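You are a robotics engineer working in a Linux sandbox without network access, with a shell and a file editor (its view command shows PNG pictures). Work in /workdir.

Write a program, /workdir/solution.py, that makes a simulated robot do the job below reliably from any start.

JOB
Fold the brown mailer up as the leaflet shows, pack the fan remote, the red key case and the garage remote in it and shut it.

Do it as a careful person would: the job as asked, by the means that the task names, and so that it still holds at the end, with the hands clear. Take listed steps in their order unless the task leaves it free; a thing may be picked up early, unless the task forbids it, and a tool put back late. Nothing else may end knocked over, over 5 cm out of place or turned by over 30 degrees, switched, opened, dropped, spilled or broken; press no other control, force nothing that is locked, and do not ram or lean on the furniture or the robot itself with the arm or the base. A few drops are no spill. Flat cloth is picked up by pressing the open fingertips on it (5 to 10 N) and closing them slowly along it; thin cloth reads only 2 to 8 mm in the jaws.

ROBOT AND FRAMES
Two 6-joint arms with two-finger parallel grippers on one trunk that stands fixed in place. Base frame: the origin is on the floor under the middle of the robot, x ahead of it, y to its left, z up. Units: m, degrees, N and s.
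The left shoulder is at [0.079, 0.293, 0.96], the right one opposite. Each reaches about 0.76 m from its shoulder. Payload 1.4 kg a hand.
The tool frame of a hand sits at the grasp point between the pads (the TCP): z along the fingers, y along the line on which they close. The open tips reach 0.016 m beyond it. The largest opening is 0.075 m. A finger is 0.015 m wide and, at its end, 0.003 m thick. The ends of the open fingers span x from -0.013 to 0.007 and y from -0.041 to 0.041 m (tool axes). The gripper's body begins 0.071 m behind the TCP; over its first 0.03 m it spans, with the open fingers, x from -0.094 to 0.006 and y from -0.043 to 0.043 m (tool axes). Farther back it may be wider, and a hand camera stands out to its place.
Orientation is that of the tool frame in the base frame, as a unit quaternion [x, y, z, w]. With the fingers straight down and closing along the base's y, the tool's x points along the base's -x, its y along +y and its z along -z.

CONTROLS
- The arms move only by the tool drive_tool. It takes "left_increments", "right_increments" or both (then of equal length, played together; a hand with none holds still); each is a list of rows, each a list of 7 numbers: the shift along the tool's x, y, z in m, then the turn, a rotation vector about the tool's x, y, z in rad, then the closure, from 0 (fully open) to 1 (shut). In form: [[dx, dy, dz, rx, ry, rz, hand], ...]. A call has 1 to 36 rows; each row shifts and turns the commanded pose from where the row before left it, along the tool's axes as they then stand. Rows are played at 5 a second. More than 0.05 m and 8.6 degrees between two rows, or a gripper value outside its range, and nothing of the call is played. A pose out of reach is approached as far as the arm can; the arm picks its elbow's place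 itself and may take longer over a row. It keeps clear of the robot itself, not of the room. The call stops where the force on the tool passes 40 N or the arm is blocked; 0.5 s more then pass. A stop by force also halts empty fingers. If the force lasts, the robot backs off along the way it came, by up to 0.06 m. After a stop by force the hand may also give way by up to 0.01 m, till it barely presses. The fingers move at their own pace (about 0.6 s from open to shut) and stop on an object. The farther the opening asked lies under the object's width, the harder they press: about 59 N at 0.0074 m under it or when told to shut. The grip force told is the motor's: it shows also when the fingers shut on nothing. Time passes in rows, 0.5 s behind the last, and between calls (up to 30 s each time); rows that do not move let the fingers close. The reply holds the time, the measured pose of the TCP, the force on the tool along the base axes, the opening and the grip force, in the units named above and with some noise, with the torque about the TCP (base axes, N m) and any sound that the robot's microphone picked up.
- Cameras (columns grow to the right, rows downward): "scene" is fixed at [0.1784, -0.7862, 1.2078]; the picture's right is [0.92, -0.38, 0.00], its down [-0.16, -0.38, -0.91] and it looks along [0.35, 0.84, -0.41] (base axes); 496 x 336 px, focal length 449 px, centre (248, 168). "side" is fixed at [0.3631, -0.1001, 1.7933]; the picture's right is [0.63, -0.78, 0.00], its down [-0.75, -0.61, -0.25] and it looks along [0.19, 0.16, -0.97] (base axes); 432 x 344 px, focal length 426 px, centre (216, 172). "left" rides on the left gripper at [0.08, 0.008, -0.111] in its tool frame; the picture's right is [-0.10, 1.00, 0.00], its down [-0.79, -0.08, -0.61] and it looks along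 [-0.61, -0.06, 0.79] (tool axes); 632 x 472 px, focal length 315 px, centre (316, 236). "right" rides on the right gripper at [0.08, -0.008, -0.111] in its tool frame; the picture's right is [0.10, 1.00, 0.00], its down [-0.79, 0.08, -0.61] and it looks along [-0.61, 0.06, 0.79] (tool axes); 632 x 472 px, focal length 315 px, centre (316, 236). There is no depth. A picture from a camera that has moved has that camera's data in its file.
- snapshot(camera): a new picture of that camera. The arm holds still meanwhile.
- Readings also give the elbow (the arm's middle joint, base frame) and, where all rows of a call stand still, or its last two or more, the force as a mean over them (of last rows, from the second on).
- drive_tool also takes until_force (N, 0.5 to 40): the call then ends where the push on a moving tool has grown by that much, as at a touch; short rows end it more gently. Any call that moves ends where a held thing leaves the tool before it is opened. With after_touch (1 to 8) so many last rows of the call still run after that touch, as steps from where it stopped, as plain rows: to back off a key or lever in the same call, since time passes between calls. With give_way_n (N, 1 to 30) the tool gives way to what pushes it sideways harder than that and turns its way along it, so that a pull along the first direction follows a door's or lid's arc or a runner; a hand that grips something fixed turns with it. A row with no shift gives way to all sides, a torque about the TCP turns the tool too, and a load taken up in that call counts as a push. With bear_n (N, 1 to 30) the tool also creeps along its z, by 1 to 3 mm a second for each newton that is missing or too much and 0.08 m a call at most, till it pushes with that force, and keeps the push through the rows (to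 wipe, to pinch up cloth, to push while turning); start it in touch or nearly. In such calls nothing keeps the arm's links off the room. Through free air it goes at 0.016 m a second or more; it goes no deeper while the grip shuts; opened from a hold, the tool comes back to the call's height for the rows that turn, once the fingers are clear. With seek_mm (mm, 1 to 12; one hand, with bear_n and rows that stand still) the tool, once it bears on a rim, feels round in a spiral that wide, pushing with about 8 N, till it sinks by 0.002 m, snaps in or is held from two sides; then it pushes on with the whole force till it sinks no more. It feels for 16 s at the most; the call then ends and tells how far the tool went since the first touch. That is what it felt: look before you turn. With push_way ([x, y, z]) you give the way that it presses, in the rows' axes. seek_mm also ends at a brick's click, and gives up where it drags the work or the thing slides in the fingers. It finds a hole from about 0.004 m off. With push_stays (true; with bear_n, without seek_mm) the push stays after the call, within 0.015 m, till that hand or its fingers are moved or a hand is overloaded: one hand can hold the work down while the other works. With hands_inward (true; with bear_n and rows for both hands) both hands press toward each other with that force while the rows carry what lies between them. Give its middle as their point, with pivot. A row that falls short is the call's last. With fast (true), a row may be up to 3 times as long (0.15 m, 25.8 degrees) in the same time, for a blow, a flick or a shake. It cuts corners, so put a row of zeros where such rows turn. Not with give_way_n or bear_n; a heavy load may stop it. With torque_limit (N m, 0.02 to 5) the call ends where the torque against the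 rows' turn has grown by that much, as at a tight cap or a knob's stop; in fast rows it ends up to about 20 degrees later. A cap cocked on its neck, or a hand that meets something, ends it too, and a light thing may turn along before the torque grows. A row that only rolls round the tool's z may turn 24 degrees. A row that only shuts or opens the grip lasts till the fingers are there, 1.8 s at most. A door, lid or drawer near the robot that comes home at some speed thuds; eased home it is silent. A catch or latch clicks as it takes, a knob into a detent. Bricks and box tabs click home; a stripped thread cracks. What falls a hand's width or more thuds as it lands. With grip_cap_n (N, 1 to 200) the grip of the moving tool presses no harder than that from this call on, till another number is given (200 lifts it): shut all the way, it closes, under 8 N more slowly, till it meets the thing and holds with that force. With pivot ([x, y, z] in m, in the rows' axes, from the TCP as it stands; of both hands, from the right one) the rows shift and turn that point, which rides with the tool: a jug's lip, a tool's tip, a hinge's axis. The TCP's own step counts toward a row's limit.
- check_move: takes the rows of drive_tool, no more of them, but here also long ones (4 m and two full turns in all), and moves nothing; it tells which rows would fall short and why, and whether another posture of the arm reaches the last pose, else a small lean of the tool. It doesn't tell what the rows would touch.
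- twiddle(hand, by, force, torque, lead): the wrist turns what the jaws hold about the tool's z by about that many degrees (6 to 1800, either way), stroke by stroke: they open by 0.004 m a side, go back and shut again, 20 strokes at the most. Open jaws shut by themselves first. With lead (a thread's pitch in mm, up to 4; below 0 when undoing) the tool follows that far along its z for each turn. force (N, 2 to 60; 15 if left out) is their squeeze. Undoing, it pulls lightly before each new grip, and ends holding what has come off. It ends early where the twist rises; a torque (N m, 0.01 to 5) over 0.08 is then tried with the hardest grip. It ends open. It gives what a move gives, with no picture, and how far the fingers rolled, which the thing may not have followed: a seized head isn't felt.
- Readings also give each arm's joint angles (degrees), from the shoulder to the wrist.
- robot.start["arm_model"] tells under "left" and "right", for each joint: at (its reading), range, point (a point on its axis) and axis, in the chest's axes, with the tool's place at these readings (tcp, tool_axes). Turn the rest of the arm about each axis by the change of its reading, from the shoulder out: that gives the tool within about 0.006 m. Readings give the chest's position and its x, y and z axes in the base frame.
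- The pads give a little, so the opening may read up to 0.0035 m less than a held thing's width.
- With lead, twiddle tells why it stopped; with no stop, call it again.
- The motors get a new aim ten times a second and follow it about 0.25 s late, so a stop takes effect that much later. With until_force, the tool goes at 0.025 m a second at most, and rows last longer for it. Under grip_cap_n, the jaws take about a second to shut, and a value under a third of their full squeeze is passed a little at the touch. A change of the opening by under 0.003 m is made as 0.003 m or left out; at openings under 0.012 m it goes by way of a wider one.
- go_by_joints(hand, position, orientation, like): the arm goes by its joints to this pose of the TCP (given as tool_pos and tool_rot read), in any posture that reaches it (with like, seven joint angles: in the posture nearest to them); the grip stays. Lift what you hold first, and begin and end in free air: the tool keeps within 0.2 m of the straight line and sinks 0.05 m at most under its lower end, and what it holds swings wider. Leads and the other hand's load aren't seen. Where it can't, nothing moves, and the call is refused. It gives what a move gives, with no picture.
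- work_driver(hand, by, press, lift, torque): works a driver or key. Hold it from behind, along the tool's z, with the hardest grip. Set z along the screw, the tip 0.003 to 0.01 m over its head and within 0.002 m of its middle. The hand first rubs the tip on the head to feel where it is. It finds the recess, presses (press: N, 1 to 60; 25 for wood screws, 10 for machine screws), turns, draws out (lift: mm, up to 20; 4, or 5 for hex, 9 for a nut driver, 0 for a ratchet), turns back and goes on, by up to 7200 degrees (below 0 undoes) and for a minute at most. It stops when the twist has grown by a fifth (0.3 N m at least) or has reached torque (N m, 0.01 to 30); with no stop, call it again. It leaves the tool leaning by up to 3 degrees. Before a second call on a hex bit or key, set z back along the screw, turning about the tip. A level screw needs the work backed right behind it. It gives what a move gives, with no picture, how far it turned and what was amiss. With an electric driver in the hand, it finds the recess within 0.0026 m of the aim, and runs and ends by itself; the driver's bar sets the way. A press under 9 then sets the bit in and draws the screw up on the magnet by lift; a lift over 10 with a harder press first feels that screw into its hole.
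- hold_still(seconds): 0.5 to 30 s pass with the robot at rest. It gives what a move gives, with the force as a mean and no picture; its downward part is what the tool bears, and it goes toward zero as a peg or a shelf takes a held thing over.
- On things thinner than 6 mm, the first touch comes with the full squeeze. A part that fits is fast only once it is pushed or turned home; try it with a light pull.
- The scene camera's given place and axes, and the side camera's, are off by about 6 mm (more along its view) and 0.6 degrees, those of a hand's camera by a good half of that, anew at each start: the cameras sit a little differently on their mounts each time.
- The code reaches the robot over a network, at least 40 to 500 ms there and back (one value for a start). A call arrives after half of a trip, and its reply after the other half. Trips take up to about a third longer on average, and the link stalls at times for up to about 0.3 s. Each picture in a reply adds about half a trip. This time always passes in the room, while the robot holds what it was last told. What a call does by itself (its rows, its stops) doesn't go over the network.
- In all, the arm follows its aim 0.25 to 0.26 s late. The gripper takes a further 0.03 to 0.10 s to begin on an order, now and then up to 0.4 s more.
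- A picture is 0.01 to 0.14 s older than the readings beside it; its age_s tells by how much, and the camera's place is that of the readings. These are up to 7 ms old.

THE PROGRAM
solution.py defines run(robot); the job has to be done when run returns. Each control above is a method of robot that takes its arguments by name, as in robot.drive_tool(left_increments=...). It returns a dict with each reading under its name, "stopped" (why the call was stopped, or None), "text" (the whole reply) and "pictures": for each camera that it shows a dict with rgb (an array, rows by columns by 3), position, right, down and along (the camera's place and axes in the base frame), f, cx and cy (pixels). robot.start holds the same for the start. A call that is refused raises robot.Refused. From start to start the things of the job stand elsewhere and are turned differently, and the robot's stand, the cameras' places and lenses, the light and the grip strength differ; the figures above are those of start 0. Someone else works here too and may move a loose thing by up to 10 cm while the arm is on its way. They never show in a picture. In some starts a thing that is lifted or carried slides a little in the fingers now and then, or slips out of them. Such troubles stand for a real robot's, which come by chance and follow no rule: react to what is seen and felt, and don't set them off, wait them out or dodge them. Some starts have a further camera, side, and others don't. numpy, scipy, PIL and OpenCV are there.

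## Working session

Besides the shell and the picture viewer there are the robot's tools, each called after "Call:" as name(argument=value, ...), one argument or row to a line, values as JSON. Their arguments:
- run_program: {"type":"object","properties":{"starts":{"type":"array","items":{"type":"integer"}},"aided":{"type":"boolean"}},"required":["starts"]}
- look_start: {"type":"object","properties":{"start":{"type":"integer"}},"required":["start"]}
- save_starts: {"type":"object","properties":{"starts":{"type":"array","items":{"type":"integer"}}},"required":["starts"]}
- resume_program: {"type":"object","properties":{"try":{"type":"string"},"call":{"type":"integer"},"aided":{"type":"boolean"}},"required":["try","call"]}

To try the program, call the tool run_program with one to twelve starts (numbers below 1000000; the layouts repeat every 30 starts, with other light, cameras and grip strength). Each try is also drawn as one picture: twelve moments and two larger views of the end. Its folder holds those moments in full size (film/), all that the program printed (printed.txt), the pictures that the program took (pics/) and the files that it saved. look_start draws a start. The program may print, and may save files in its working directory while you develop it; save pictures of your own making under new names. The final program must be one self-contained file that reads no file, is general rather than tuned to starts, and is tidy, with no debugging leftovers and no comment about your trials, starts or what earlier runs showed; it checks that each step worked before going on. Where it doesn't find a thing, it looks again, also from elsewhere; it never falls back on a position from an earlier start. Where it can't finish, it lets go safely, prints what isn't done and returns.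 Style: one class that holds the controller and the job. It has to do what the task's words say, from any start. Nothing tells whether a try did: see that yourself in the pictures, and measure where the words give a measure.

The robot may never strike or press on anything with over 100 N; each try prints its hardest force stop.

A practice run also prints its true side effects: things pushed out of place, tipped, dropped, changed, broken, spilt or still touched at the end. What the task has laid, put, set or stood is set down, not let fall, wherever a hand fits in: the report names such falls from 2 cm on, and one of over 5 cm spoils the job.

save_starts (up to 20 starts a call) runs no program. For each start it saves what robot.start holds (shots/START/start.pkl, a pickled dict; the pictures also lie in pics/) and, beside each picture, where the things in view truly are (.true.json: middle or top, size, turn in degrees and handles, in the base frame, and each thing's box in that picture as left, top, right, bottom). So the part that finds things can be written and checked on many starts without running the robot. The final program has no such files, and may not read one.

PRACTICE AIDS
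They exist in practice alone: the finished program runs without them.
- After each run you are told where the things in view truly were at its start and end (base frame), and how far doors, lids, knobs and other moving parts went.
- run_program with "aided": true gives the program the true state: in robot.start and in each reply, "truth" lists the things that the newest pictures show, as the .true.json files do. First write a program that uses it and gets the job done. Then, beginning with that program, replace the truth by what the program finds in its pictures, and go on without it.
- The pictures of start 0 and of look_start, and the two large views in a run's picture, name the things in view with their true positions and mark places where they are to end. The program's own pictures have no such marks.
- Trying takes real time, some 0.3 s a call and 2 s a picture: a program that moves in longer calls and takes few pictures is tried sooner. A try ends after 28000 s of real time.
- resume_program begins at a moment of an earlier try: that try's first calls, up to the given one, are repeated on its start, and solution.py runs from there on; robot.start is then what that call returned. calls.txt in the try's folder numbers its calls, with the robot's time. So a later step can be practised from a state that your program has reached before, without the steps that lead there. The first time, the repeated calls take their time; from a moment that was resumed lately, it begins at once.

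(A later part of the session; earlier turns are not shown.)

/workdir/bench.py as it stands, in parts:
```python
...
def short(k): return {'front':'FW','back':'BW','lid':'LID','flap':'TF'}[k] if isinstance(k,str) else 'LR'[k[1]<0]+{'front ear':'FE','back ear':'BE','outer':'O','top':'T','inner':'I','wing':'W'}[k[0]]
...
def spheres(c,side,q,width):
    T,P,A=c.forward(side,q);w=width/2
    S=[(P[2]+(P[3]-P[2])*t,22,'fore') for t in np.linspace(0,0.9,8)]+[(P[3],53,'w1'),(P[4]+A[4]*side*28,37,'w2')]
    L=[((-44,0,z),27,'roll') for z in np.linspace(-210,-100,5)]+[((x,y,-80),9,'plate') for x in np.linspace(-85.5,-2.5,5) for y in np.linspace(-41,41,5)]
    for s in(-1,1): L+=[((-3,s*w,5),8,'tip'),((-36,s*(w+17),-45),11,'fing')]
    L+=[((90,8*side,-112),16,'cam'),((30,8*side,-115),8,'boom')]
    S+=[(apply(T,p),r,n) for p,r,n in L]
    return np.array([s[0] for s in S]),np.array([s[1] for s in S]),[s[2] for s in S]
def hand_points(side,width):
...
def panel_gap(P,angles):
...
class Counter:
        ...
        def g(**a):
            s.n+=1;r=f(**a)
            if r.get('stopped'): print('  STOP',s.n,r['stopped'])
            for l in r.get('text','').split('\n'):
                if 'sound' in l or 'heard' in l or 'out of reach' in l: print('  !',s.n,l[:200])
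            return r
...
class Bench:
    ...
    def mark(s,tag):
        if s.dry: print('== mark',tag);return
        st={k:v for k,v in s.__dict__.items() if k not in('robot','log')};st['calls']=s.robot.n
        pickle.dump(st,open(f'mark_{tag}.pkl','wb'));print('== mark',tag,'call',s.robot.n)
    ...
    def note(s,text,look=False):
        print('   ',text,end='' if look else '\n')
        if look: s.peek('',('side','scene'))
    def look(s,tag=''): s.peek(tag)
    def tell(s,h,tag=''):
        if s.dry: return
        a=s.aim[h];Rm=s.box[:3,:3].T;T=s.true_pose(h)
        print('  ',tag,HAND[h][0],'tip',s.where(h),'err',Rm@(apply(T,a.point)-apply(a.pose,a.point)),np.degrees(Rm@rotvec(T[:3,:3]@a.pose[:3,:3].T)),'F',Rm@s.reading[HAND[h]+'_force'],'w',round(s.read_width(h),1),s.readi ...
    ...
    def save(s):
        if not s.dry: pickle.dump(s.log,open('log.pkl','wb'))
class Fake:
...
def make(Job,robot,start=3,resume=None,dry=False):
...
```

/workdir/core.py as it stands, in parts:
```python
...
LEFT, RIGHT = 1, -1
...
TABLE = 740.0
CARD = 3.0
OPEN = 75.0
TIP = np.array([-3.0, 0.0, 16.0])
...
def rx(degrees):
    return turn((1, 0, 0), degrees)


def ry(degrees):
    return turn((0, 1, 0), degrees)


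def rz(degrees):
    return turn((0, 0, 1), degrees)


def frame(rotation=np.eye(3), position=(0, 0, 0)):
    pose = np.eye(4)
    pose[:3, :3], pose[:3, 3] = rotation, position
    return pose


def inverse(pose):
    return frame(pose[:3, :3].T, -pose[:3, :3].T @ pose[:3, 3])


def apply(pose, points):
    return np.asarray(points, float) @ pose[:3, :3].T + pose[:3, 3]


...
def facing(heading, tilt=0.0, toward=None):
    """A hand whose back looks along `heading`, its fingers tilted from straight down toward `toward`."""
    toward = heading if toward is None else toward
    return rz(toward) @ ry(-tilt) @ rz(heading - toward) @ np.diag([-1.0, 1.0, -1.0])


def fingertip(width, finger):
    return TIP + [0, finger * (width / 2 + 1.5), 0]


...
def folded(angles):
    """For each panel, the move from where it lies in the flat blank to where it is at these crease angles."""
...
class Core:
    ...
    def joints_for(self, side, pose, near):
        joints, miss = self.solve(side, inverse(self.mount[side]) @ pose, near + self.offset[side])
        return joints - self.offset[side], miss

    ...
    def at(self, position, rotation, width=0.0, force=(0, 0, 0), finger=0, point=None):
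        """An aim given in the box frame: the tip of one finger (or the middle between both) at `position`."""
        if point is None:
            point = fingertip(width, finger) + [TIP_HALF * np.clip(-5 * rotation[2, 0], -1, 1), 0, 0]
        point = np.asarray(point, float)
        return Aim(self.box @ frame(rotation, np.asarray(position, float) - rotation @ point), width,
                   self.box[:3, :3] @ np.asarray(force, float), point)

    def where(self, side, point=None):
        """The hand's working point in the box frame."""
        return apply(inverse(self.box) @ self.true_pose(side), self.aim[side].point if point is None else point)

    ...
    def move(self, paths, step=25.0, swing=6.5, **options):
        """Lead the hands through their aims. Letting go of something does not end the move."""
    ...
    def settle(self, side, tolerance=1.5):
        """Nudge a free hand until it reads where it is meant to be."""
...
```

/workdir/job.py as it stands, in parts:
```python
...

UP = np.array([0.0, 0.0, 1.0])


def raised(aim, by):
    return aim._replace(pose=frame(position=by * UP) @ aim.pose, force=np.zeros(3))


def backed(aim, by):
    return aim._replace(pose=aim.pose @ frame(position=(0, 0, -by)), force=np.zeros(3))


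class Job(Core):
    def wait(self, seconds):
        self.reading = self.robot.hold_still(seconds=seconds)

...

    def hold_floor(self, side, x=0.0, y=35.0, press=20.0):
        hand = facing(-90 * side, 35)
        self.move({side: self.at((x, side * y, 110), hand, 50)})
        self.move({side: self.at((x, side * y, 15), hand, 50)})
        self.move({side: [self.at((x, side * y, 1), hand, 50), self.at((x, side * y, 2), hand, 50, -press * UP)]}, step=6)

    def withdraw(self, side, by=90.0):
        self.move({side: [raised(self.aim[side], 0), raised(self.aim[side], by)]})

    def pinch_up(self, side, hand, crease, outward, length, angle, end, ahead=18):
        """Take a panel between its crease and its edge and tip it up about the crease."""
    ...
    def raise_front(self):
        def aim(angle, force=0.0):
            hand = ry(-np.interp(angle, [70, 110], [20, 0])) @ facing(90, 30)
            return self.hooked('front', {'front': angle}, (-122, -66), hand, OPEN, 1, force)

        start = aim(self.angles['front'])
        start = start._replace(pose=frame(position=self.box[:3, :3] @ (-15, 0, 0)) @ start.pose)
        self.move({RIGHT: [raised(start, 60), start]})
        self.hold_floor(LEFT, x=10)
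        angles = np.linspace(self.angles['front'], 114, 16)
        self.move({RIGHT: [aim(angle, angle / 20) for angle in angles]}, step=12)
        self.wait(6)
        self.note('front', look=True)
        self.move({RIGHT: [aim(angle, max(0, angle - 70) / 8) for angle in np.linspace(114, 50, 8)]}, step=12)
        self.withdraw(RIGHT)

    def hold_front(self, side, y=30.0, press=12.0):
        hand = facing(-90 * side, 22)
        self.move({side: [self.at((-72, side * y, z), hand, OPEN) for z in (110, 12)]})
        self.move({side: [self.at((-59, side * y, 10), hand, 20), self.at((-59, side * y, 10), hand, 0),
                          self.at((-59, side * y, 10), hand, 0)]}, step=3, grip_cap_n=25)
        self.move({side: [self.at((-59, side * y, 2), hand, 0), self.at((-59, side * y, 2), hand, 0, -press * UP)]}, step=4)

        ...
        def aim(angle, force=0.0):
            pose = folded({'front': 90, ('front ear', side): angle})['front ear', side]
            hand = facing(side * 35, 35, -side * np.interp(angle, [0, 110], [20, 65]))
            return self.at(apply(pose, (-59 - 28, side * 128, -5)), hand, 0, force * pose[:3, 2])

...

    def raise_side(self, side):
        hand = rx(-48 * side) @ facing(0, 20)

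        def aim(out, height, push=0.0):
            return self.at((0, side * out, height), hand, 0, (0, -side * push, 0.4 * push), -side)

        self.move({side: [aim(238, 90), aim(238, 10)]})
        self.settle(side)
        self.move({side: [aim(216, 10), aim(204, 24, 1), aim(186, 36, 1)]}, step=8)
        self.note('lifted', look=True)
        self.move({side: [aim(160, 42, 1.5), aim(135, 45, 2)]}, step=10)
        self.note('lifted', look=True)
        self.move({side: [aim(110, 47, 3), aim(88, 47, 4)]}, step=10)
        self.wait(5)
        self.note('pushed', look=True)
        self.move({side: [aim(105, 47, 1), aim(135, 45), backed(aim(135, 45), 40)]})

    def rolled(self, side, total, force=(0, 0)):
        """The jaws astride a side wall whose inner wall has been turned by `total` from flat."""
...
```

Call:
resume_program(
  try="040_start3",
  call=213,
  aided=true,
)

```text
start 3: the program ran to its end; ended at 448 s after 38 calls; force stops 0; side effects: parcel front is still touched; picture: runs/049_start3/film.png
truly, at the start (base frame, m): brown mailer middle [0.422, -0.046, 0.741], turned -88.0 degrees; fan remote middle [0.529, 0.18, 0.748], turned -78.0 degrees; brown mailer inside top [0.426, -0.046, 0.743], turned -88.0 degrees; red key case middle [0.342, -0.4, 0.748], turned 69.0 degrees; garage remote middle [0.316, 0.246, 0.748], turned 164.0 degrees; brown mailer right front ear middle [0.337, -0.165, 0.741], turned to -0.0 degrees (shut 90.0, open 0.0); brown mailer front wall middle [0.332, -0.049, 0.741], turned to 0.0 degrees (shut 90.0, open 0.0); brown mailer left front ear middle [0.328, 0.067, 0.741], turned to -0.0 degrees (shut 90.0, open 0.0); brown mailer right outer wall middle [0.427, -0.171, 0.741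], turned to -0.0 degrees (shut 90.0, open 0.0); brown mailer right wall top middle [0.428, -0.206, 0.741], turned to 0.0 degrees (shut 90.0, open 0.0); brown mailer left wall top middle [0.416, 0.114, 0.741], turned to 0.0 degrees (shut 90.0, open 0.0); brown mailer left outer wall middle [0.417, 0.079, 0.741], turned to -0.0 degrees (shut 90.0, open 0.0); brown mailer left inner wall middle [0.415, 0.148, 0.741], turned to 0.0 degrees (shut 90.0, open 0.0); brown mailer right inner wall middle [0.429, -0.24, 0.741], turned to 0.0 degrees (shut 90.0, open 0.0); brown mailer right back ear middle [0.515, -0.159, 0.741], turned to 0.0 degrees (shut 90.0, open 0.0); brown mailer back wall middle [0.513, -0.042, 0.741], turned to -0.0 degrees (shut 90.0, open 0.0)
truly, at the end (base frame, m): brown mailer middle [0.435, -0.018, 0.741], turned -83.0 degrees; fan remote middle [0.533, 0.181, 0.748], turned -79.0 degrees; brown mailer inside top [0.439, -0.017, 0.743], turned -83.0 degrees; red key case middle [0.342, -0.4, 0.748], turned 69.0 degrees; garage remote middle [0.316, 0.246, 0.748], turned 164.0 degrees; brown mailer right wall top middle [0.446, -0.107, 0.805], turned to 89.9 degrees (shut 90.0, open 0.0); brown mailer right front ear middle [0.413, -0.111, 0.772], turned to 89.5 degrees (shut 90.0, open 0.0); brown mailer left front ear middle [0.363, 0.091, 0.772], turned to 0.2 degrees (shut 90.0, open 0.0); brown mailer right inner wall middle [0.445, -0.104, 0.774], turned to 89.4 degrees (shut 90.0, open 0.0); brown mailer right outer wall middle [0.446, -0.111, 0.773], turned to 89.5 degrees (shut 90.0, open 0.0); brown mailer front wall middle [0.376, -0.025, 0.773], turned to 89.3 degrees (shut 90.0, open 0.0); brown mailer left outer wall middle [0.421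, 0.106, 0.742], turned to 0.1 degrees (shut 90.0, open 0.0); brown mailer left wall top middle [0.417, 0.141, 0.742], turned to -0.0 degrees (shut 90.0, open 0.0); brown mailer right back ear middle [0.534, -0.123, 0.755], turned to 3.4 degrees (shut 90.0, open 0.0); brown mailer left inner wall middle [0.413, 0.175, 0.742], turned to -0.0 degrees (shut 90.0, open 0.0); brown mailer left back ear middle [0.508, 0.108, 0.754], turned to -0.0 degrees (shut 90.0, open 0.0)
truly, parts that move: brown mailer right front ear turns from 90 (shut) to 0 (open) degrees: -0 at the start, -0 to 90.2 on the way, 89.5 at the end; brown mailer front wall turns from 90 (shut) to 0 (open) degrees: 0 at the start, 0 to 90.3 on the way, 89.3 at the end; brown mailer left front ear turns from 90 (shut) to 0 (open) degrees: -0 at the start, -0 to 0.2 on the way, 0.2 at the end; brown mailer right outer wall turns from 90 (shut) to 0 (open) degrees: -0 at the start, -0 to 90.5 on the way, 89.5 at the end; brown mailer right wall top turns from 90 (shut) to 0 (open) degrees: 0 at the start, 0 to 91.1 on the way, 89.9 at the end; brown mailer left wall top turns from 90 (shut) to 0 (open) degrees: 0 at the start, 0 to 0 on the way, -0 at the end; brown mailer left outer wall turns from 90 (shut) to 0 (open) degrees: -0 at the start, -0 to 0.1 on the way, 0.1 at the end; brown mailer left inner wall turns from 90 (shut) to 0 (open) degrees: 0 at the start, 0 to 0 on the way, -0 at the end
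  [0] 180 t 403.2 FW90 BW24 RFE90 RBE3 RO90 RT31 RI75 | ([0.426, -0.024, 0.741], 5.0, 0)
    r tip [ -1.1 -72.2  21.9] err [-1.1  7.5 -1.6] [1.6 0.5 0.4] F [-3.7 -2.4  3.7] w 30.0 0.2
  [1] 265 t 406.2 FW90 BW24 RFE90 RBE3 RO89 RT42 RI117 | ([0.426, -0.024, 0.741], 4.0, 0)
== mark rolled call 217
  [3] tilted t 412.7 FW90 BW24 RFE90 RBE3 RO90 RT50 RI123 | ([0.429, -0.022, 0.741], 5.0, 0)
    r tip [-45.9 -90.6  81.7] err [ 0.2 -0.1  0.3] [-0.1  0.   0.1] F [-1.9  0.1 -1. ] w 16.3 0.5
  [4] shut t 415.5 FW90 BW24 RFE90 RBE3 RO90 RT53 RI123 | ([0.43, -0.021, 0.741], 6.0, 0)
    r tip [-45.8 -90.5  80.9] err [-1.7 -0.8 -0.5] [-0.2  0.7  0.1] F [-3.6 -1.9  3.3] w 11.1 3.4
== mark shut call 225
    r tip [-43.2 -90.9  79. ] err [-1.8 -1.4  3.6] [-0.4  0.5 -0.1] F [-6.4 -1.4 10.9] w 8.9 8.8
   tip [ 27.7 -91.4  24.9]
  [5] 22 2N t 419.5 FW90 BW24 RFE90 RBE3 RO90 RT59 RI121 | ([0.431, -0.02, 0.741], 6.0, 0)
    r tip [-41.7 -89.5  78.1] err [-0.3  0.   6.7] [-0.3  0.6  0. ] F [-6.8 -2.4 14.8] w 8.9 5.8
   tip [ 29.  -89.8  23.9]
  [6] 18 5N t 423.4 FW90 BW24 RFE90 RBE3 RO90 RT61 RI119 | ([0.433, -0.018, 0.741], 7.0, 0)
    r tip [-43.6 -89.8  75.5] err [-2.2 -0.3  6.2] [-0.5  0.5 -0.3] F [-10.7   0.   23.2] w 9.2 6.5
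   tip [ 27.3 -90.6  21.5]
  [7] 16 10N t 426.7 FW89 BW24 RFE90 RBE3 RO90 RT70 RI110 | ([0.435, -0.017, 0.741], 7.0, 0)
  ! 235 heard: click, click
    r tip [-44.6 -89.3  73. ] err [-3.2  0.2  5.7] [-0.6  0.7 -0.1] F [-12.2  -2.1  27.3] w 9.2 6.6
   tip [ 26.1 -89.9  18.8]
  [8] 14 15N t 430.1 FW89 BW24 RFE90 RBE3 RO90 RT80 RI100 | ([0.436, -0.017, 0.742], 7.0, 0)
    r tip [-47.1 -89.1  68.4] err [-5.7  0.4  3. ] [-0.8  1.6 -0.1] F [-12.1  -1.7  30.7] w 9.2 7.3
   tip [ 22.8 -90.   13.1]
  [9] 12 20N t 433.4 FW89 BW24 RFE90 RBE3 RO90 RT82 RI98 | ([0.436, -0.017, 0.741], 7.0, 0)
    r tip [-48.2 -89.   65.8] err [-6.9  0.5  2.4] [-1.  2.  0.] F [-10.6  -0.7  36.1] w 9.2 7.5
   tip [ 21.3 -89.9  10. ]
  [10] 10 25N t 436.8 FW89 BW24 RFE90 RBE3 RO90 RT91 RI89 | ([0.436, -0.017, 0.741], 7.0, 0)
  [12] pressed t 436.8 FW89 BW24 RFE90 RBE3 RO90 RT91 RI89 | ([0.437, -0.017, 0.741], 7.0, 0)
== mark pressed call 245
  [13] eased t 440.7 FW89 BW24 RFE90 RBE3 RO90 RT91 RI89 | ([0.437, -0.017, 0.741], 8.0, 0)
  [15] off t 447.5 FW89 RFE90 RBE3 RO90 RT90 RI89 | ([0.435, -0.018, 0.741], 7.0, 0)
== mark off call 251
```

```bash
cd /workdir
cat > chk.py <<'E'
from bench import *
from job import *
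def dry(x0=400,y0=0,start=3):
    d=make(Job,Fake(start),start=None,dry=True);d.box=frame(position=(x0,y0,TABLE));return d
SEED={1:np.radians([-30,80,70,-60,0,0.]),-1:np.radians([30,80,70,-60,0,0.])}
def ik(d,h,aim,q=None):
    best=None
    for q0 in ([q] if q is not None else [])+[d.joints[h]]:
        j,m=d.joints_for(h,aim.pose,q0)
        if best is None or m<best[1]: best=(j,m)
        if m<0.5: break
    j,m=best;lim=d.chain[h]['range'];return j,m,np.degrees(np.minimum(j-lim[:,0],lim[:,1]-j))
def check(d,h,aim,angles,q=None,other=None,show=True,tag=''):
    j,m,mar=ik(d,h,aim,q)
    P,N=hand_points(h,aim.width);P=apply(inverse(d.box)@aim.pose,P);z=np.where([k[0]=='f' for k in N],99,P[:,2])
    S,r,n=spheres(d,h,j,aim.width);Sb=apply(inverse(d.box),S);arm=[i for i,k in enumerate(n) if k in('fore','w1','w2')]
    za=(Sb[arm,2]-r[arm]).min()
    pl=(np.linalg.norm(np.maximum(np.abs(S-[-40,0,827.5])-[200,433,27.5],0),axis=1)-r).min()
    A={**d.angles,**angles};g={k:(v.min(),N[v.argmin()]) for k,v in panel_gap(P,A).items()}
    for k,v in panel_gap(Sb[arm],A).items():
        if (v-r[arm]).min()<g[k][0]: g[k]=((v-r[arm]).min(),'arm')
    hh=99
    if other is not None:
        j2,_,_=ik(d,-h,other);S2,r2,n2=spheres(d,-h,j2,other.width);D=np.linalg.norm(S[:,None]-S2,axis=2)-r[:,None]-r2;hh=D.min()
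    if show: print(tag,f'miss {m:.0f} lim {mar.min():.0f}(j{mar.argmin()}) table {z.min():.0f} {N[z.argmin()]} fz {P[:,2].min():.0f} arm {za:.0f} plat {pl:.0f} hands {hh:.0f} |',' '.join(f"{'floor' if k=='floor' else short(k)}:{v[0]:.0f}{v[1]}" for k,v in g.items() if v[0]<8))
    return j,dict(miss=m,lim=mar.min(),table=min(z.min(),za),plat=pl,hands=hh,g=g)
E
cat > t1.py <<'E'
from chk import *
for x0 in (380,425):
  d=dry(x0);s=-1;q=None
  print('x0',x0)
  hold=d.at((10,35,2),facing(-90,35),50)
  for th in (24,40,60,80,95,110):
    roll=np.interp(th,[24,110],[5,80]);tilt=np.interp(th,[24,110],[62,62]);
    # fingers point inward by tilt, hand rolled about its own axis from bulk-forward to bulk-up
    H=facing(-s*roll,tilt,-s*np.interp(th,[24,110],[80,85]))
    A={'back':th,'lid':np.interp(th,[24,110],[3,14]),'front':66,('wing',s):30}
    p=apply(folded(A)['lid'],(150,s*78,-3))
    q,_=check(d,s,d.at(p,H,0,point=TIP),A,q,hold,tag=f'{th} {p}')
E
python3 t1.py
```

```text
x0 380
24 [143.5 -78.   35.8] miss 0 lim 31(j4) table 38 plate fz 34 arm 127 plat 239 hands 139 | LID:3fing+1 RW:-1fing-1
40 [130.2 -78.   58.6] miss 0 lim 31(j4) table 62 plate fz 56 arm 157 plat 235 hands 129 | LID:0fing+1 RW:-1fing+1
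60 [105.3 -78.   80.2] miss 0 lim 31(j4) table 73 cam fz 73 arm 187 plat 229 hands 110 | LID:-0fing+1 RW:-1fing+1
80 [ 74.4 -78.   91.6] miss 0 lim 31(j4) table 70 cam fz 70 arm 205 plat 222 hands 96 | LID:1fing+1 RW:-1fing+1
95 [ 49.6 -78.   92.3] miss 0 lim 31(j4) table 64 cam fz 64 arm 209 plat 216 hands 94 | LID:2fing+1 RW:-1fing+1
110 [ 25.5 -78.   86.4] miss 0 lim 31(j4) table 56 cam fz 56 arm 206 plat 189 hands 96 | LID:4fing+1 RW:1fing+1
x0 425
24 [143.5 -78.   35.8] miss 0 lim 30(j4) table 38 plate fz 34 arm 126 plat 237 hands 139 | LID:3fing+1 RW:-1fing-1
40 [130.2 -78.   58.6] miss 0 lim 30(j4) table 62 plate fz 56 arm 156 plat 252 hands 129 | LID:0fing+1 RW:-1fing+1
60 [105.3 -78.   80.2] miss 0 lim 30(j4) table 73 cam fz 73 arm 186 plat 272 hands 110 | LID:-0fing+1 RW:-1fing+1
80 [ 74.4 -78.   91.6] miss 0 lim 30(j4) table 70 cam fz 70 arm 204 plat 267 hands 96 | LID:1fing+1 RW:-1fing+1
95 [ 49.6 -78.   92.3] miss 0 lim 30(j4) table 64 cam fz 64 arm 208 plat 260 hands 94 | LID:2fing+1 RW:-1fing+1
110 [ 25.5 -78.   86.4] miss 0 lim 30(j4) table 56 cam fz 56 arm 204 plat 234 hands 96 | LID:4fing+1 RW:1fing+1
```

```bash
cd /workdir && tail -5 runs/029_start3/printed.txt | cut -c1-150; grep -n "mark" runs/029_start3/printed.txt; cat > t1.py <<'E'
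from chk import *
d=dry(400);s=-1;q=None
hold=d.at((-32,45,2),facing(0,40),50)
for th in (24,40,60,80,95,110):
    H=facing(-s*np.interp(th,[24,110],[10,80]),np.interp(th,[24,110],[70,66]),-s*np.interp(th,[24,110],[84,88]))
    A={'back':th,'lid':np.interp(th,[24,110],[3,14]),'front':24,('wing',s):30}
    p=apply(folded(A)['lid'],(138,s*76,-3))
    q,_=check(d,s,d.at(p,H,0,point=TIP),A,q,hold,tag=f'{th} {p}')
check(d,1,hold,A,tag='hold')
for wall,th in (('back',61),('back',70),('front',66)):
  w=1 if wall=='back' else -1
  hold=d.at((0,25,2),facing(0,30),50)
  for e in (-25,0,30,60,90,112):
    A={'back':61,'front':66,wall:th,(wall+' ear',s):e,('wing',s):15}
    p=apply(folded(A)[wall+' ear',s],(w*(59+28),s*128,-4))
    H=facing(-s*90,52)
    q,_=check(d,s,d.at(p,H,0,point=TIP),A,q,hold,tag=f'{wall}{th} {e} {p}')
check(d,1,hold,A,tag='hold')
E
python3 t1.py
```

```text
  [12] rel t 111.2 BW24 RBE4 | ([0.413, -0.041, 0.742], -1.0, 0)
    w 55.5 inside 1.0
    w 55.1  [14]  t 128.7 BW57 | ([0.413, -0.041, 0.742], -1.0, 0)
  [15] rel t 134.0 BW23 RBE4 | ([0.412, -0.04, 0.742], -2.0, 0)
== mark back call 72
17:== mark back call 72
24 [132.9 -76.   30.4] miss 0 lim 21(j4) table 19 plate fz 19 arm 100 plat 242 hands 180 | LID:2fing+1 RW:-1fing+1
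40 [121.7 -76.   50.1] miss 0 lim 22(j4) table 39 cam fz 39 arm 129 plat 255 hands 167 | LID:-0fing+1 RW:-1fing+1
60 [100.8 -76.   69.1] miss 0 lim 23(j4) table 45 cam fz 45 arm 157 plat 252 hands 148 | LID:-1fing+1 RW:-1fing+1
80 [ 74.4 -76.   79.6] miss 0 lim 24(j4) table 44 cam fz 44 arm 176 plat 249 hands 126 | LID:0fing+1 RW:-1fing+1
95 [ 53.1 -76.   80.9] miss 0 lim 24(j4) table 41 cam fz 41 arm 182 plat 242 hands 111 | LID:2fing+1 RW:-1fing+1
110 [ 32.2 -76.   76.5] miss 0 lim 25(j4) table 35 cam fz 35 arm 182 plat 220 hands 97 | LID:3fing+1 RW:-0fing+1
hold miss 0 lim 48(j2) table 37 cam fz 10 arm 167 plat 45 hands 99 | floor:7fing-1 LID:2plate TF:-22arm LW:2plate
back61 -25 [  91.  -122.1   15.8] miss 0 lim 37(j4) table 15 cam fz 15 arm 135 plat 268 hands 111 | RBE:-1fing-1 RW:0plate
back61 0 [  77.4 -128.    23.3] miss 0 lim 37(j4) table 22 cam fz 22 arm 142 plat 267 hands 108 | RBE:-1fing-1 RW:6fing-1
back61 30 [  60.1 -125.7   32.9] miss 0 lim 37(j4) table 32 cam fz 32 arm 152 plat 250 hands 99 | RBE:-1fing+1
back61 60 [  46.2 -113.8   40.6] miss 0 lim 37(j4) table 39 cam fz 39 arm 163 plat 236 hands 83 | RBE:-1fing-1
back61 90 [ 39.3 -95.5  44.4] miss 0 lim 38(j4) table 43 cam fz 43 arm 170 plat 229 hands 64 | RBE:4fing-1
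back61 112 [ 40.  -80.9  44.1] miss 0 lim 38(j4) table 43 cam fz 43 arm 173 plat 230 hands 51 | RBE:5fing-1
back70 -25 [  88.4 -122.1   20.6] miss 0 lim 37(j4) table 19 cam fz 19 arm 140 plat 269 hands 108 | RBE:-1fing-1 RW:2fing-1
back70 0 [  73.7 -128.    25.9] miss 0 lim 37(j4) table 25 cam fz 25 arm 144 plat 264 hands 106 | RBE:-1fing-1 RW:7plate
back70 30 [  55.2 -125.7   32.7] miss 0 lim 37(j4) table 32 cam fz 32 arm 152 plat 245 hands 98 | RBE:-1fing-1
back70 60 [  40.2 -113.8   38.1] miss 0 lim 37(j4) table 37 cam fz 37 arm 161 plat 230 hands 84 | RBE:-0fing+1
back70 90 [ 32.9 -95.5  40.8] miss 0 lim 38(j4) table 40 cam fz 40 arm 167 plat 223 hands 66 | RBE:4fing-1
back70 112 [ 33.5 -80.9  40.6] miss 0 lim 38(j4) table 39 cam fz 39 arm 169 plat 224 hands 52 | RBE:4fing-1
front66 -25 [ -89.6 -122.1   18.5] miss 0 lim 31(j2) table 17 cam fz 17 arm 145 plat 100 hands 105 | RFE:-1fing-1
front66 0 [ -75.4 -128.    24.8] miss 0 lim 35(j2) table 24 cam fz 24 arm 149 plat 115 hands 104 | RFE:-1fing-1
front66 30 [ -57.4 -125.7   32.9] miss 0 lim 37(j4) table 32 cam fz 32 arm 157 plat 133 hands 97 | RFE:-1fing-1
front66 60 [ -42.8 -113.8   39.3] miss 0 lim 38(j4) table 38 cam fz 38 arm 165 plat 147 hands 83 | RFE:-0fing-1
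front66 90 [-35.7 -95.5  42.5] miss 0 lim 39(j4) table 41 cam fz 41 arm 172 plat 154 hands 65 | RFE:4fing-1
front66 112 [-36.3 -80.9  42.2] miss 0 lim 40(j4) table 41 cam fz 41 arm 175 plat 154 hands 52 | RFE:4fing+1
hold miss 0 lim 67(j2) table 61 cam fz 11 arm 172 plat 84 hands 99 | 
```

```bash
cd /workdir && cp job.py job_old1.py && python3 - <<'E'
s=open('job.py').read()
a=s.index("    def hold_floor");b=s.index("    def withdraw")
s=s[:a]+'''    def hold_floor(self, side, x=0.0, y=25.0, hand=facing(0, 30), press=20.0):
        self.move({side: [self.at((x, side * y, z), hand, 50) for z in (120, 15)]}, grip_cap_n=200)
        self.move({side: [self.at((x, side * y, 1), hand, 50), self.at((x, side * y, 2), hand, 50, -press * UP)]}, step=6)

'''+s[b:]
s=s.replace("self.hold_floor(LEFT, x=10)","self.hold_floor(LEFT, 10, 35, facing(-90, 35))")
a=s.index("    def hold_front");b=s.index("    def raise_side")
s=s[:a]+'''    def raise_back(self):
        """Slide the shut fingers under the lid, close to its crease, and swing it over with the back wall."""
        def aim(angle, force=0.0, out=76.0, under=3.0):
            pose, share = folded({'back': angle})['lid'], np.clip((angle - 24) / 86, 0, 1)
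            hand = facing(10 + 70 * share, 70 - 4 * share, 84 + 4 * share)
            return self.at(apply(pose, (138, -out, -under)), hand, 0, force * pose[:3, 2], point=TIP)

        start = self.angles['back']
        self.hold_floor(LEFT, -32, 45, facing(0, 40), 24)
        self.move({RIGHT: [raised(aim(start, 0, 175, 16), 70), aim(start, 0, 175, 16)]})
        self.move({RIGHT: [aim(start, 0, 76, 16)] + [aim(angle, angle / 32) for angle in np.linspace(start, 116, 14)]}, step=14)
        self.wait(7)
        self.note('back', look=True)
        self.move({RIGHT: [aim(angle, max(0, angle - 65) / 16) for angle in np.linspace(110, 50, 7)] + [aim(50, 0, 175, 6)]})
        self.withdraw(RIGHT, 60)

    def fold_ear(self, side, wall, end=120.0):
        """Push an ear round with the shut fingers."""
        ear, way = (wall + ' ear', side), 1 if wall == 'back' else -1

        def aim(angle, force=0.0, out=128.0):
            pose = folded({wall: self.angles[wall], ear: angle})[ear]
            return self.at(apply(pose, (way * 87, side * out, -4)), facing(-90 * side, 52), 0, force * pose[:3, 2], point=TIP)

        start = self.at((way * 112, side * 128, 26), facing(-90 * side, 52), point=TIP)
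        self.move({side: [raised(backed(start, 60), 50), backed(start, 60), start]})
        self.move({side: [aim(angle, angle / 60) for angle in np.linspace(0, end, 9)]}, step=12)
        self.wait(5)
        self.note(f'ear', look=True)
        self.move({side: [aim(100, 0.8), aim(70), backed(aim(70), 60)]})

'''+s[b:]
s+='''
    def brace(self, end=91.0, press=12.0):
        """Stand the front and back walls upright with the left fingertips on the edges of their left ears."""
        def spot(wall, angle, along):
            way, ear = 1 if wall == 'back' else -1, (wall + ' ear', LEFT)
            return apply(folded({wall: angle, ear: self.angles[ear]})[ear], (way * (105 + 0.48 * along), 143.5 - 0.876 * along, 1.5))

        def aim(share, height=0.0, force=0.0):
            front, back = (spot(wall, self.angles[wall] + share * (end - self.angles[wall]), along) for wall in ('front', 'back'))
            line = back - front
            hand = rz(np.degrees(np.arctan2(line[1], line[0]))) @ ry(-np.degrees(np.arcsin(line[2] / np.linalg.norm(line))))
            return self.at((front + back) / 2 + height * UP, hand @ facing(-90, 4), np.linalg.norm(line) - 3, -force * UP, point=TIP)

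        along = min(12.0, (OPEN + 3 - np.linalg.norm(spot('back', self.angles['back'], 0) - spot('front', self.angles['front'], 0))) / 2)
        self.note(f'along {along:.1f}')
        self.move({LEFT: [aim(0, 70), aim(0, 8)]}, grip_cap_n=200)
        self.settle(LEFT)
        self.move({LEFT: [aim(0, 0), aim(0, -1, 3)] + [aim(share, -1, 4 + share * (press - 4)) for share in np.linspace(0.1, 1, 10)]}, step=4)

    def roll(self, side):
        """Roll an inner wall over its ears, squeeze it upright and press its top till the tabs click."""
        def astride(height, width, force=0.0, tilt=48):
            aim = self.at((30, side * 89.5, height), facing(0, tilt), width, point=TIP)
            return aim._replace(point=CARRIAGE, force=-force * UP)

        start = self.rolled(side, 120)
        outside = start._replace(pose=frame(position=self.box[:3, :3] @ (0, 60 * side, 0)) @ start.pose)
        self.move({side: [raised(backed(outside, 20), 20), outside, start]}, grip_cap_n=15)
        self.note('120', look=True)
        self.move({side: [self.rolled(side, total, (1.5, 2)) for total in np.linspace(120, 180, 7)]}, step=8, swing=5)
        self.note('180', look=True)
        self.move({side: [self.rolled(side, total, (1.5, 2)) for total in np.linspace(180, 265, 10)]}, step=8, swing=5)
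        self.note('265', look=True)
        self.move({side: [astride(30, 15, 0, 35), astride(29, 15)]}, step=6, swing=4)
        self.move({side: [astride(29, 0)] * 6}, grip_cap_n=5)
        self.note('shut', look=True)
        for height, force in ((20, 3), (15, 9), (12, 15), (10, 20), (8, 25)):
            self.move({side: astride(height, 0, force)}, step=4)
            heard = 'click' in self.reading['text']
            self.note(f'{force}', look=True)
            if heard:
                break
        self.move({side: astride(22, 0, 2)})
'''
s=s.replace("UP = np.array([0.0, 0.0, 1.0])","UP = np.array([0.0, 0.0, 1.0])\nCARRIAGE = np.array([5.0, 0.0, -62.0])")
open('job.py','w').write(s)
E
grep -n "pinch_up" runs/030_start3/solution.py runs/031_start3/solution.py runs/029_start3/solution.py | cut -c1-250; sed -n '8,$p' runs/030_start3/solution.py | cut -c1-200
```

```text
runs/030_start3/solution.py:12:        d.pinch_up(-1,facing(90,lean),(-59,-50),(-1,0),63,a,end)
runs/030_start3/solution.py:28:        d.pinch_up(-1,facing(0),(0,-163.2),(0,-1),60,a,end)
runs/031_start3/solution.py:20:        d.pinch_up(-1,facing(0),(8,-163.2),(0,-1),60,a,end)
runs/029_start3/solution.py:12:        d.pinch_up(-1,facing(90),(59,-115),(1,0),60,a,end)
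def job(d):
    d.withdraw(-1,60)
    for i in range(5):
        a=d.angles['front'];lean,end=(0,27) if a<5 else (25,40)
        d.pinch_up(-1,facing(90,lean),(-59,-50),(-1,0),63,a,end)
        if d.dry: d.angles['front']=0.7*(end+min(a+2,18)-16)
        d.look('rel')
        if d.angles['front']>=18: break
    else: return
    d.raise_front()
    if d.dry: d.angles['front']=66
    d.look('front');d.mark('front')
    if d.angles['front']<55: return
    d.fold_front_ear(-1)
    if d.dry: d.angles['front ear',-1]=66
    d.look('ear');d.mark('ear')
    if d.angles['front ear',-1]<45: return
    d.withdraw(1,20);d.hold_floor(1,0,65)
    for i in range(5):
        a=d.angles['inner',-1]+d.angles['top',-1];end=28 if a<5 else 40
        d.pinch_up(-1,facing(0),(0,-163.2),(0,-1),60,a,end)
        if d.dry: d.angles['inner',-1]=0.7*(end+min(a+2,18)-16)
        d.look('rel')
        if d.angles['inner',-1]+d.angles['top',-1]>=18: break
    else: return
    d.mark('side1')
    d.raise_side(-1)
    if d.dry: d.angles.update({('outer',-1):62,('top',-1):10})
    d.look('side');d.mark('side2')
if __name__=='__main__': run(Fake(),True)
```

```bash
cd /workdir && cat > steps.py <<'E'
"the experiment's stages (truth-aided)"
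from bench import *
from job import *
def fake(d,**k):
    if d.dry: d.angles.update(k.get('a'))
def back(d):
    d.raise_back();fake(d,a={'back':61,('wing',-1):15});d.withdraw(1);d.look('back');d.mark('back')
    return d.angles['back']>55
def front(d):
    d.move({1:d.at((-30,200,150),facing(-30,20),50)})
    for i in range(4):
        a=d.angles['front'];lean,end=(0,30) if a<5 else (25,40)
        d.pinch_up(-1,facing(90,lean),(-59,-50),(-1,0),63,a,end);fake(d,a={'front':22});d.look('rel')
        if d.angles['front']>=14: break
    else: return
    d.raise_front();fake(d,a={'front':66});d.withdraw(1);d.look('front');d.mark('front')
    return d.angles['front']>55
def ears(d,s):
    d.move({s:d.at((-30,s*220,130),facing(-60*s,40),0)})
    d.hold_floor(-s)
    for w in ('front','back'):
        d.fold_ear(s,w);fake(d,a={(w+' ear',s):80});d.look(w+' ear')
    d.withdraw(-s,120);d.mark(f'ears{s}')
    return min(d.angles['front ear',s],d.angles['back ear',s])>55
def side(d,s):
    d.move({-s:d.at((-30,-s*120,150),facing(0,20),50)})
    for i in range(4):
        a=d.angles['inner',s]+d.angles['top',s];end=30 if a<5 else 40
        d.pinch_up(s,facing(0),(8,s*163.2),(0,s),60,a,end);fake(d,a={('inner',s):22});d.look('rel')
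        if d.angles['inner',s]+d.angles['top',s]>=14: break
    else: return
    d.hold_floor(-s);d.raise_side(s);fake(d,a={('outer',s):50,('inner',s):25});d.withdraw(-s,120);d.look('side');d.mark(f'side{s}')
    return d.angles['outer',s]>35
E
cat > solution.py <<'E'
import sys; sys.path.insert(0,'/workdir')
from steps import *
def run(robot,dry=False):
    d=make(Job,robot,3,resume=(29,'back'),dry=dry)
    try: job(d)
    finally: d.save()
def job(d):
    d.withdraw(-1,40)
    back(d) and front(d) and ears(d,-1) and ears(d,1)
if __name__=='__main__': run(Fake(),True)
E
python3 solution.py | grep -E "HANDS|UNREACH|LIMIT|PLATF|TABLE|Err|mark|line" | cut -c1-200
```

```text
  WARN 74 HANDS -23 ('w2', 'w2')
  WARN 75 HANDS -11 ('w2', 'plate')
  WARN 76 HANDS -0 ('w2', 'plate'); TABLE 5 ('right', 'plate')
  WARN 77 TABLE 5 ('right', 'plate'); touch r RW -1 fing-1; touch r LID 3 fing+1
== mark back
== mark front
== mark ears-1
== mark ears1
```

```bash
cd /workdir && python3 - <<'E'
s=open('job.py').read()
s=s.replace("""        self.hold_floor(LEFT, -32, 45, facing(0, 40), 24)
        self.move({RIGHT: [raised(aim(start, 0, 175, 16), 70), aim(start, 0, 175, 16)]})
        self.move({RIGHT: [aim(start, 0, 76, 16)] +""","""        self.move({RIGHT: [raised(aim(start, 0, 175, 12), 90), aim(start, 0, 175, 12)]})
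        self.hold_floor(LEFT, -32, 45, facing(0, 40), 24)
        self.move({RIGHT: [aim(start, 0, 76, 12)] +""")
open('job.py','w').write(s)
E
python3 solution.py | grep -E "WARN|Err|mark|line" | cut -c1-170
```

```text
  WARN 74 TABLE 9 ('right', 'plate')
  WARN 75 TABLE 9 ('right', 'plate')
  WARN 76 TABLE 9 ('right', 'plate')
  WARN 77 TABLE 9 ('right', 'plate'); touch r RW -1 fing-1; touch r LID 2 fing+1
== mark back
  WARN 96 touch r FW -0 fing+1
== mark front
  WARN 105 touch r RFE -1 fing-1
  WARN 109 touch r RBE -1 fing+1
== mark ears-1
  WARN 117 touch l LFE -1 fing+1
  WARN 120 touch l LW 3 fing-1
  WARN 121 touch l LBE -1 fing-1
== mark ears1
```

Call:
resume_program(
  try="029_start3",
  call=72,
  aided=true,
)

```text
start 3: the program ran to its end; ended at 348 s after 88 calls; force stops 0; side effects: none; picture: runs/050_start3/film.png
truly, at the start (base frame, m): brown mailer middle [0.422, -0.046, 0.741], turned -88.0 degrees; fan remote middle [0.529, 0.18, 0.748], turned -78.0 degrees; brown mailer inside top [0.426, -0.046, 0.743], turned -88.0 degrees; red key case middle [0.342, -0.4, 0.748], turned 69.0 degrees; garage remote middle [0.316, 0.246, 0.748], turned 164.0 degrees; brown mailer right front ear middle [0.337, -0.165, 0.741], turned to -0.0 degrees (shut 90.0, open 0.0); brown mailer front wall middle [0.332, -0.049, 0.741], turned to 0.0 degrees (shut 90.0, open 0.0); brown mailer left front ear middle [0.328, 0.067, 0.741], turned to -0.0 degrees (shut 90.0, open 0.0); brown mailer right outer wall middle [0.427, -0.171, 0.741], turned to -0.0 degrees (shut 90.0, open 0.0); brown mailer right wall top middle [0.428, -0.206, 0.741], turned to 0.0 degrees (shut 90.0, open 0.0); brown mailer left wall top middle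 [0.416, 0.114, 0.741], turned to 0.0 degrees (shut 90.0, open 0.0); brown mailer left outer wall middle [0.417, 0.079, 0.741], turned to -0.0 degrees (shut 90.0, open 0.0); brown mailer left inner wall middle [0.415, 0.148, 0.741], turned to 0.0 degrees (shut 90.0, open 0.0); brown mailer right inner wall middle [0.429, -0.24, 0.741], turned to 0.0 degrees (shut 90.0, open 0.0); brown mailer right back ear middle [0.515, -0.159, 0.741], turned to 0.0 degrees (shut 90.0, open 0.0); brown mailer back wall middle [0.513, -0.042, 0.741], turned to -0.0 degrees (shut 90.0, open 0.0)
truly, at the end (base frame, m): brown mailer middle [0.418, -0.038, 0.741], turned -88.0 degrees; fan remote middle [0.529, 0.18, 0.748], turned -78.0 degrees; brown mailer inside top [0.422, -0.038, 0.743], turned -88.0 degrees; red key case middle [0.342, -0.4, 0.748], turned 69.0 degrees; garage remote middle [0.316, 0.246, 0.748], turned 164.0 degrees; brown mailer left back ear middle [0.474, 0.064, 0.78], turned to 66.9 degrees (shut 90.0, open 0.0); brown mailer left wall top middle [0.413, 0.122, 0.742], turned to -0.0 degrees (shut 90.0, open 0.0); brown mailer left inner wall middle [0.412, 0.156, 0.742], turned to -0.0 degrees (shut 90.0, open 0.0); brown mailer left outer wall middle [0.414, 0.087, 0.742], turned to 0.3 degrees (shut 90.0, open 0.0); brown mailer left lid wing middle [0.55, 0.071, 0.836], turned to -0.0 degrees (shut 90.0, open 0.0); brown mailer right front ear middle [0.365, -0.139, 0.78], turned to 69.4 degrees (shut 90.0, open 0.0); brown mailer front wall middle [0.341, -0.041, 0.767], turned to 55.1 degrees (shut 90.0, open 0.0); brown mailer left front ear middle [0.359, 0.059, 0.78], turned to 69.9 degrees (shut 90.0, open 0.0); brown mailer right back ear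 middle [0.48, -0.135, 0.78], turned to 69.8 degrees (shut 90.0, open 0.0); brown mailer back wall middle [0.497, -0.036, 0.766], turned to 50.8 degrees (shut 90.0, open 0.0); brown mailer lid middle [0.553, -0.034, 0.835], turned to 0.6 degrees (shut 90.0, open 0.0)
truly, parts that move: brown mailer right front ear turns from 90 (shut) to 0 (open) degrees: -0 at the start, -0 to 119.5 on the way, 69.4 at the end; brown mailer front wall turns from 90 (shut) to 0 (open) degrees: 0 at the start, 0 to 106.1 on the way, 55.1 at the end; brown mailer left front ear turns from 90 (shut) to 0 (open) degrees: -0 at the start, -0 to 120.3 on the way, 69.9 at the end; brown mailer right outer wall turns from 90 (shut) to 0 (open) degrees: -0 at the start, -4.3 to 0.2 on the way, 0 at the end; brown mailer right wall top turns from 90 (shut) to 0 (open) degrees: 0 at the start, 0 to 3.2 on the way, 1 at the end; brown mailer left wall top turns from 90 (shut) to 0 (open) degrees: 0 at the start, 0 to 0 on the way, -0 at the end; brown mailer left outer wall turns from 90 (shut) to 0 (open) degrees: -0 at the start, -0 to 1.1 on the way, 0.3 at the end; brown mailer left inner wall turns from 90 (shut) to 0 (open) degrees: 0 at the start, 0 to 0 on the way, -0 at the end
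    back  [1]  t 161.2 BW108 LID2 LFE1 LO1 RBE17 RO-4 RT3 RW6 | ([0.415, -0.037, 0.743], 1.0, 1)
  [2] back t 171.1 BW57 LFE1 LO1 RBE6 RT1 RW2 | ([0.415, -0.037, 0.741], 1.0, 0)
== mark back call 84
    w 59.2 inside -3.9
    w 58.8  [4]  t 198.7 FW31 BW56 LFE1 RBE6 RT1 | ([0.415, -0.037, 0.741], 1.0, 0)
  [5] rel t 204.3 FW11 BW56 LFE1 RBE6 RT1 | ([0.416, -0.038, 0.741], 1.0, 0)
    w 59.2 inside -5.2
    w 57.7  [7]  t 226.9 FW52 BW56 LFE1 RBE6 RT1 | ([0.416, -0.038, 0.741], 1.0, 0)
  [8] rel t 232.5 FW26 BW56 LFE1 RBE6 RT1 | ([0.417, -0.038, 0.741], 1.0, 0)
    front  [10]  t 253.9 FW106 BW56 LFE1 RBE6 RT1 RW1 | ([0.418, -0.038, 0.741], 2.0, 0)
  [11] front t 262.0 FW62 BW56 LFE1 | ([0.418, -0.038, 0.741], 2.0, 0)
== mark front call 124
    ear  [13]  t 283.8 FW56 BW56 LFE1 RFE120 RBE6 RT1 | ([0.418, -0.038, 0.741], 2.0, 0)
  [14] front ear t 286.4 FW56 BW56 LFE1 RFE70 RBE6 RT1 | ([0.418, -0.038, 0.741], 2.0, 0)
    ear  [16]  t 298.8 FW56 BW51 LFE1 RFE69 RBE120 RT1 RW1 | ([0.418, -0.038, 0.741], 2.0, 0)
  [17] back ear t 301.4 FW56 BW51 LFE1 RBE70 RT1 RW1 | ([0.418, -0.038, 0.741], 2.0, 0)
== mark ears-1 call 142
    ear  [19]  t 327.0 FW55 BW51 LFE120 RFE69 RBE70 RT1 | ([0.418, -0.038, 0.741], 2.0, 0)
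  [20] front ear t 329.5 FW55 BW51 LFE70 RFE69 RBE70 RT1 | ([0.418, -0.038, 0.741], 2.0, 0)
    ear  [22]  t 341.9 FW55 BW51 LFE70 LBE115 RFE69 RBE70 | ([0.418, -0.038, 0.741], 2.0, 0)
  [23] back ear t 344.5 FW55 BW51 LFE70 LBE67 RFE69 RBE70 | ([0.418, -0.038, 0.741], 2.0, 0)
== mark ears1 call 160
```

```bash
cd /workdir && python3 - <<'E'
s=open('job.py').read()
a=s.index("    def brace");b=s.index("    def roll(self")
s=s[:a]+'''    def brace(self):
        """Stand the front and back walls upright with the left fingertips on the edges of their left ears."""
        def spot(wall, angle):
            way, ear = 1 if wall == 'back' else -1, (wall + ' ear', LEFT)
            return apply(folded({wall: angle, ear: self.angles[ear]})[ear], (way * 110.5, 133.5, CARD / 2))

        def aim(front, back, lifts, presses=(0, 0)):
            first, second = spot('front', front) + lifts[0] * UP, spot('back', back) + lifts[1] * UP
            line = second - first
            width = min(OPEN, np.linalg.norm(line) - 3)
            hand = rz(np.degrees(np.arctan2(line[1], line[0]))) @ ry(-np.degrees(np.arcsin(line[2] / np.linalg.norm(line))))
            aim = self.at(first, hand @ facing(-90), width, -sum(presses) * UP, point=fingertip(width, -1))
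            return aim._replace(point=fingertip(width, (presses[1] - presses[0] - 1e-6) / (sum(presses) + 1e-6)))

        front, back = self.angles['front'], self.angles['back']
        self.move({LEFT: [aim(front, back, (70, 80)), aim(front, back, (8, 22))]}, grip_cap_n=200)
        self.settle(LEFT)
        self.note('over', look=True)
        self.move({LEFT: [aim(front, back, (0, 14)), aim(front, back, (-2, 12), (3, 0))]
                   + [aim(angle, back, (-2, 12), (4, 0)) for angle in np.linspace(front, 86, 8)]}, step=5)
        self.note('front', look=True)
        self.move({LEFT: [aim(86, back, (-2, 0), (4, 0)), aim(86, back, (-2, -2), (4, 4))]}, step=3)
        self.note('landed', look=True)
        self.move({LEFT: [aim(86 + 5 * t, back + t * (91 - back), (-2, -2), (4 + 3 * t, 4 + 3 * t)) for t in np.linspace(0, 1, 10)]}, step=5)
        self.note('both', look=True)

'''+s[b:]
open('job.py','w').write(s)
E
cat > solution.py <<'E'
import sys; sys.path.insert(0,'/workdir')
from steps import *
def run(robot,dry=False):
    d=make(Job,robot,3,resume=(50,'ears1'),dry=dry)
    try: job(d)
    finally: d.save()
def job(d):
    if not (side(d,1) and side(d,-1)): return
    d.move({-1:d.at((-20,-230,120),rx(30)@facing(0,25),50)})
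    d.brace();d.tell(1);fake(d,a={'front':90,'back':90});d.look('braced');d.mark('braced')
    if min(d.angles['front'],d.angles['back'])<84: return
    d.roll(-1);d.look('rolled');d.mark('rolled-1')
if __name__=='__main__': run(Fake(),True)
E
python3 solution.py | grep -E "WARN|Err|mark|line" | cut -c1-170
```

```text
  WARN 167 touch l LBE 1 fing-1
  WARN 169 touch l LBE -1 fing-1; touch l LO 3 fing-1
  WARN 170 touch l LBE -1 fing-1; touch l LO 3 fing-1
  WARN 171 touch l LBE -0 fing-1; LIMIT 0 ('left', 3)
  WARN 175 touch l LI -1 fing+1
== mark side1
  WARN 181 touch l LI -1 fing-1; HANDS -1 ('w2', 'w2')
  WARN 187 touch r RBE 1 fing+1
  WARN 189 touch r RBE -1 fing+1; touch r RO 3 fing+1
  WARN 190 touch r RBE -1 fing+1; touch r RO 3 fing+1
  WARN 191 touch r RBE -1 fing+1
  WARN 192 HANDS -22 ('w2', 'w1')
  WARN 193 HANDS 6 ('w2', 'roll')
  WARN 195 touch r RI -1 fing-1
== mark side-1
  WARN 203 touch l LFE 3 fing-1
== mark braced
  WARN 206 touch r RT 2 fing-1; touch r RI -1 fing-1
  WARN 207 touch r RI -1 fing-1; touch r RFE 2 fing-1
  WARN 208 touch r RI -1 fing-1; touch r RFE -1 fing-1; touch r RBE -0 fing-1
  WARN 209 touch r RFE 0 fing-1; touch r RBE -1 fing-1; touch r LID 2 plate; touch r RW 1 plate
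  WARN 210 touch r RBE 1 fing-1
  WARN 211 touch r RFE 0 fing-1; touch r RBE -1 fing-1
  WARN 212 touch r RFE 0 fing-1; touch r RBE -1 fing-1
  WARN 213 touch r RFE 0 fing-1; touch r RBE -1 fing-1
  WARN 214 touch r RFE 0 fing-1; touch r RBE -1 fing-1
  WARN 215 touch r RFE 0 fing-1; touch r RBE -1 fing-1; touch r RO 2 fing-1
  WARN 216 touch r RFE 0 fing-1; touch r RBE -1 fing-1
== mark rolled-1
```

```bash
cd /workdir && python3 - <<'E'
s=open('job.py').read()
s=s.replace("""        self.move({side: [aim(238, 90), aim(238, 10)]})
        self.settle(side)
""","""        self.move({side: [aim(238, 110), aim(238, 10)]})
        self.hold_floor(-side)
        self.settle(side)
""")
s=s.replace("""        def astride(height, width, force=0.0, tilt=48):
            aim = self.at((30, side * 89.5, height), facing(0, tilt), width, point=TIP)""","""        def astride(height, width, force=0.0, tilt=48):
            aim = self.at((1.3 * (tilt - 25), side * 89.5, height), facing(0, tilt), width, point=TIP)""")
open('job.py','w').write(s)
s=open('steps.py').read()
s=s.replace("d.at((-30,-s*120,150),facing(0,20),50)","d.at((-30,-s*190,170),facing(0,20),50)").replace("d.pinch_up(s,facing(0),(8,s*163.2)","d.pinch_up(s,facing(0,20),(-6,s*163.2)").replace("d.hold_floor(-s);d.raise_side(s)","d.raise_side(s)")
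s=s.replace("    d.move({-s:d.at((-30,-s*190,170),facing(0,20),50)})","    d.move({-s:[raised(d.aim[-s],max(0,150-d.where(-s)[2])),d.at((-30,-s*190,170),facing(0,20),50)]})")
open('steps.py','w').write(s)
E
python3 solution.py | grep -E "WARN|Err|mark|line" | cut -c1-170 | head -24
```

```text
  WARN 167 touch l LFE 3 plate
  WARN 169 touch l LFE 1 fing-1; touch l LBE 1 fing-1; touch l LO 2 fing-1
  WARN 170 touch l LFE 1 fing-1; touch l LBE 1 fing-1; touch l LO 2 fing-1
  WARN 171 touch l LFE -1 fing-1
  WARN 175 touch l LI -1 fing+1
== mark side1
  WARN 187 touch r RFE 3 plate
  WARN 189 touch r RFE 1 fing+1; touch r RBE 2 fing+1; touch r RO 2 fing+1
  WARN 190 touch r RFE 1 fing+1; touch r RBE 2 fing+1; touch r RO 2 fing+1
  WARN 191 touch r RFE -1 fing+1
  WARN 195 touch r RI -1 fing-1
== mark side-1
  WARN 203 touch l LFE 3 fing-1
== mark braced
  WARN 206 touch r RT 2 fing-1; touch r RI -1 fing-1
  WARN 207 touch r RI -1 fing-1; touch r RFE 2 fing-1
  WARN 208 touch r RI -1 fing-1; touch r RFE -1 fing-1; touch r RBE -0 fing-1
  WARN 209 touch r RFE -1 fing-1; touch r RBE -1 fing-1
  WARN 210 touch r RBE 1 fing-1
  WARN 211 touch r RFE 0 fing-1; touch r RBE -1 fing-1
  WARN 212 touch r RFE 0 fing-1; touch r RBE -1 fing-1
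  WARN 213 touch r RFE 0 fing-1; touch r RBE -1 fing-1
  WARN 214 touch r RFE 0 fing-1; touch r RBE -1 fing-1
  WARN 215 touch r RFE 0 fing-1; touch r RBE -1 fing-1; touch r RO 2 fing-1
```

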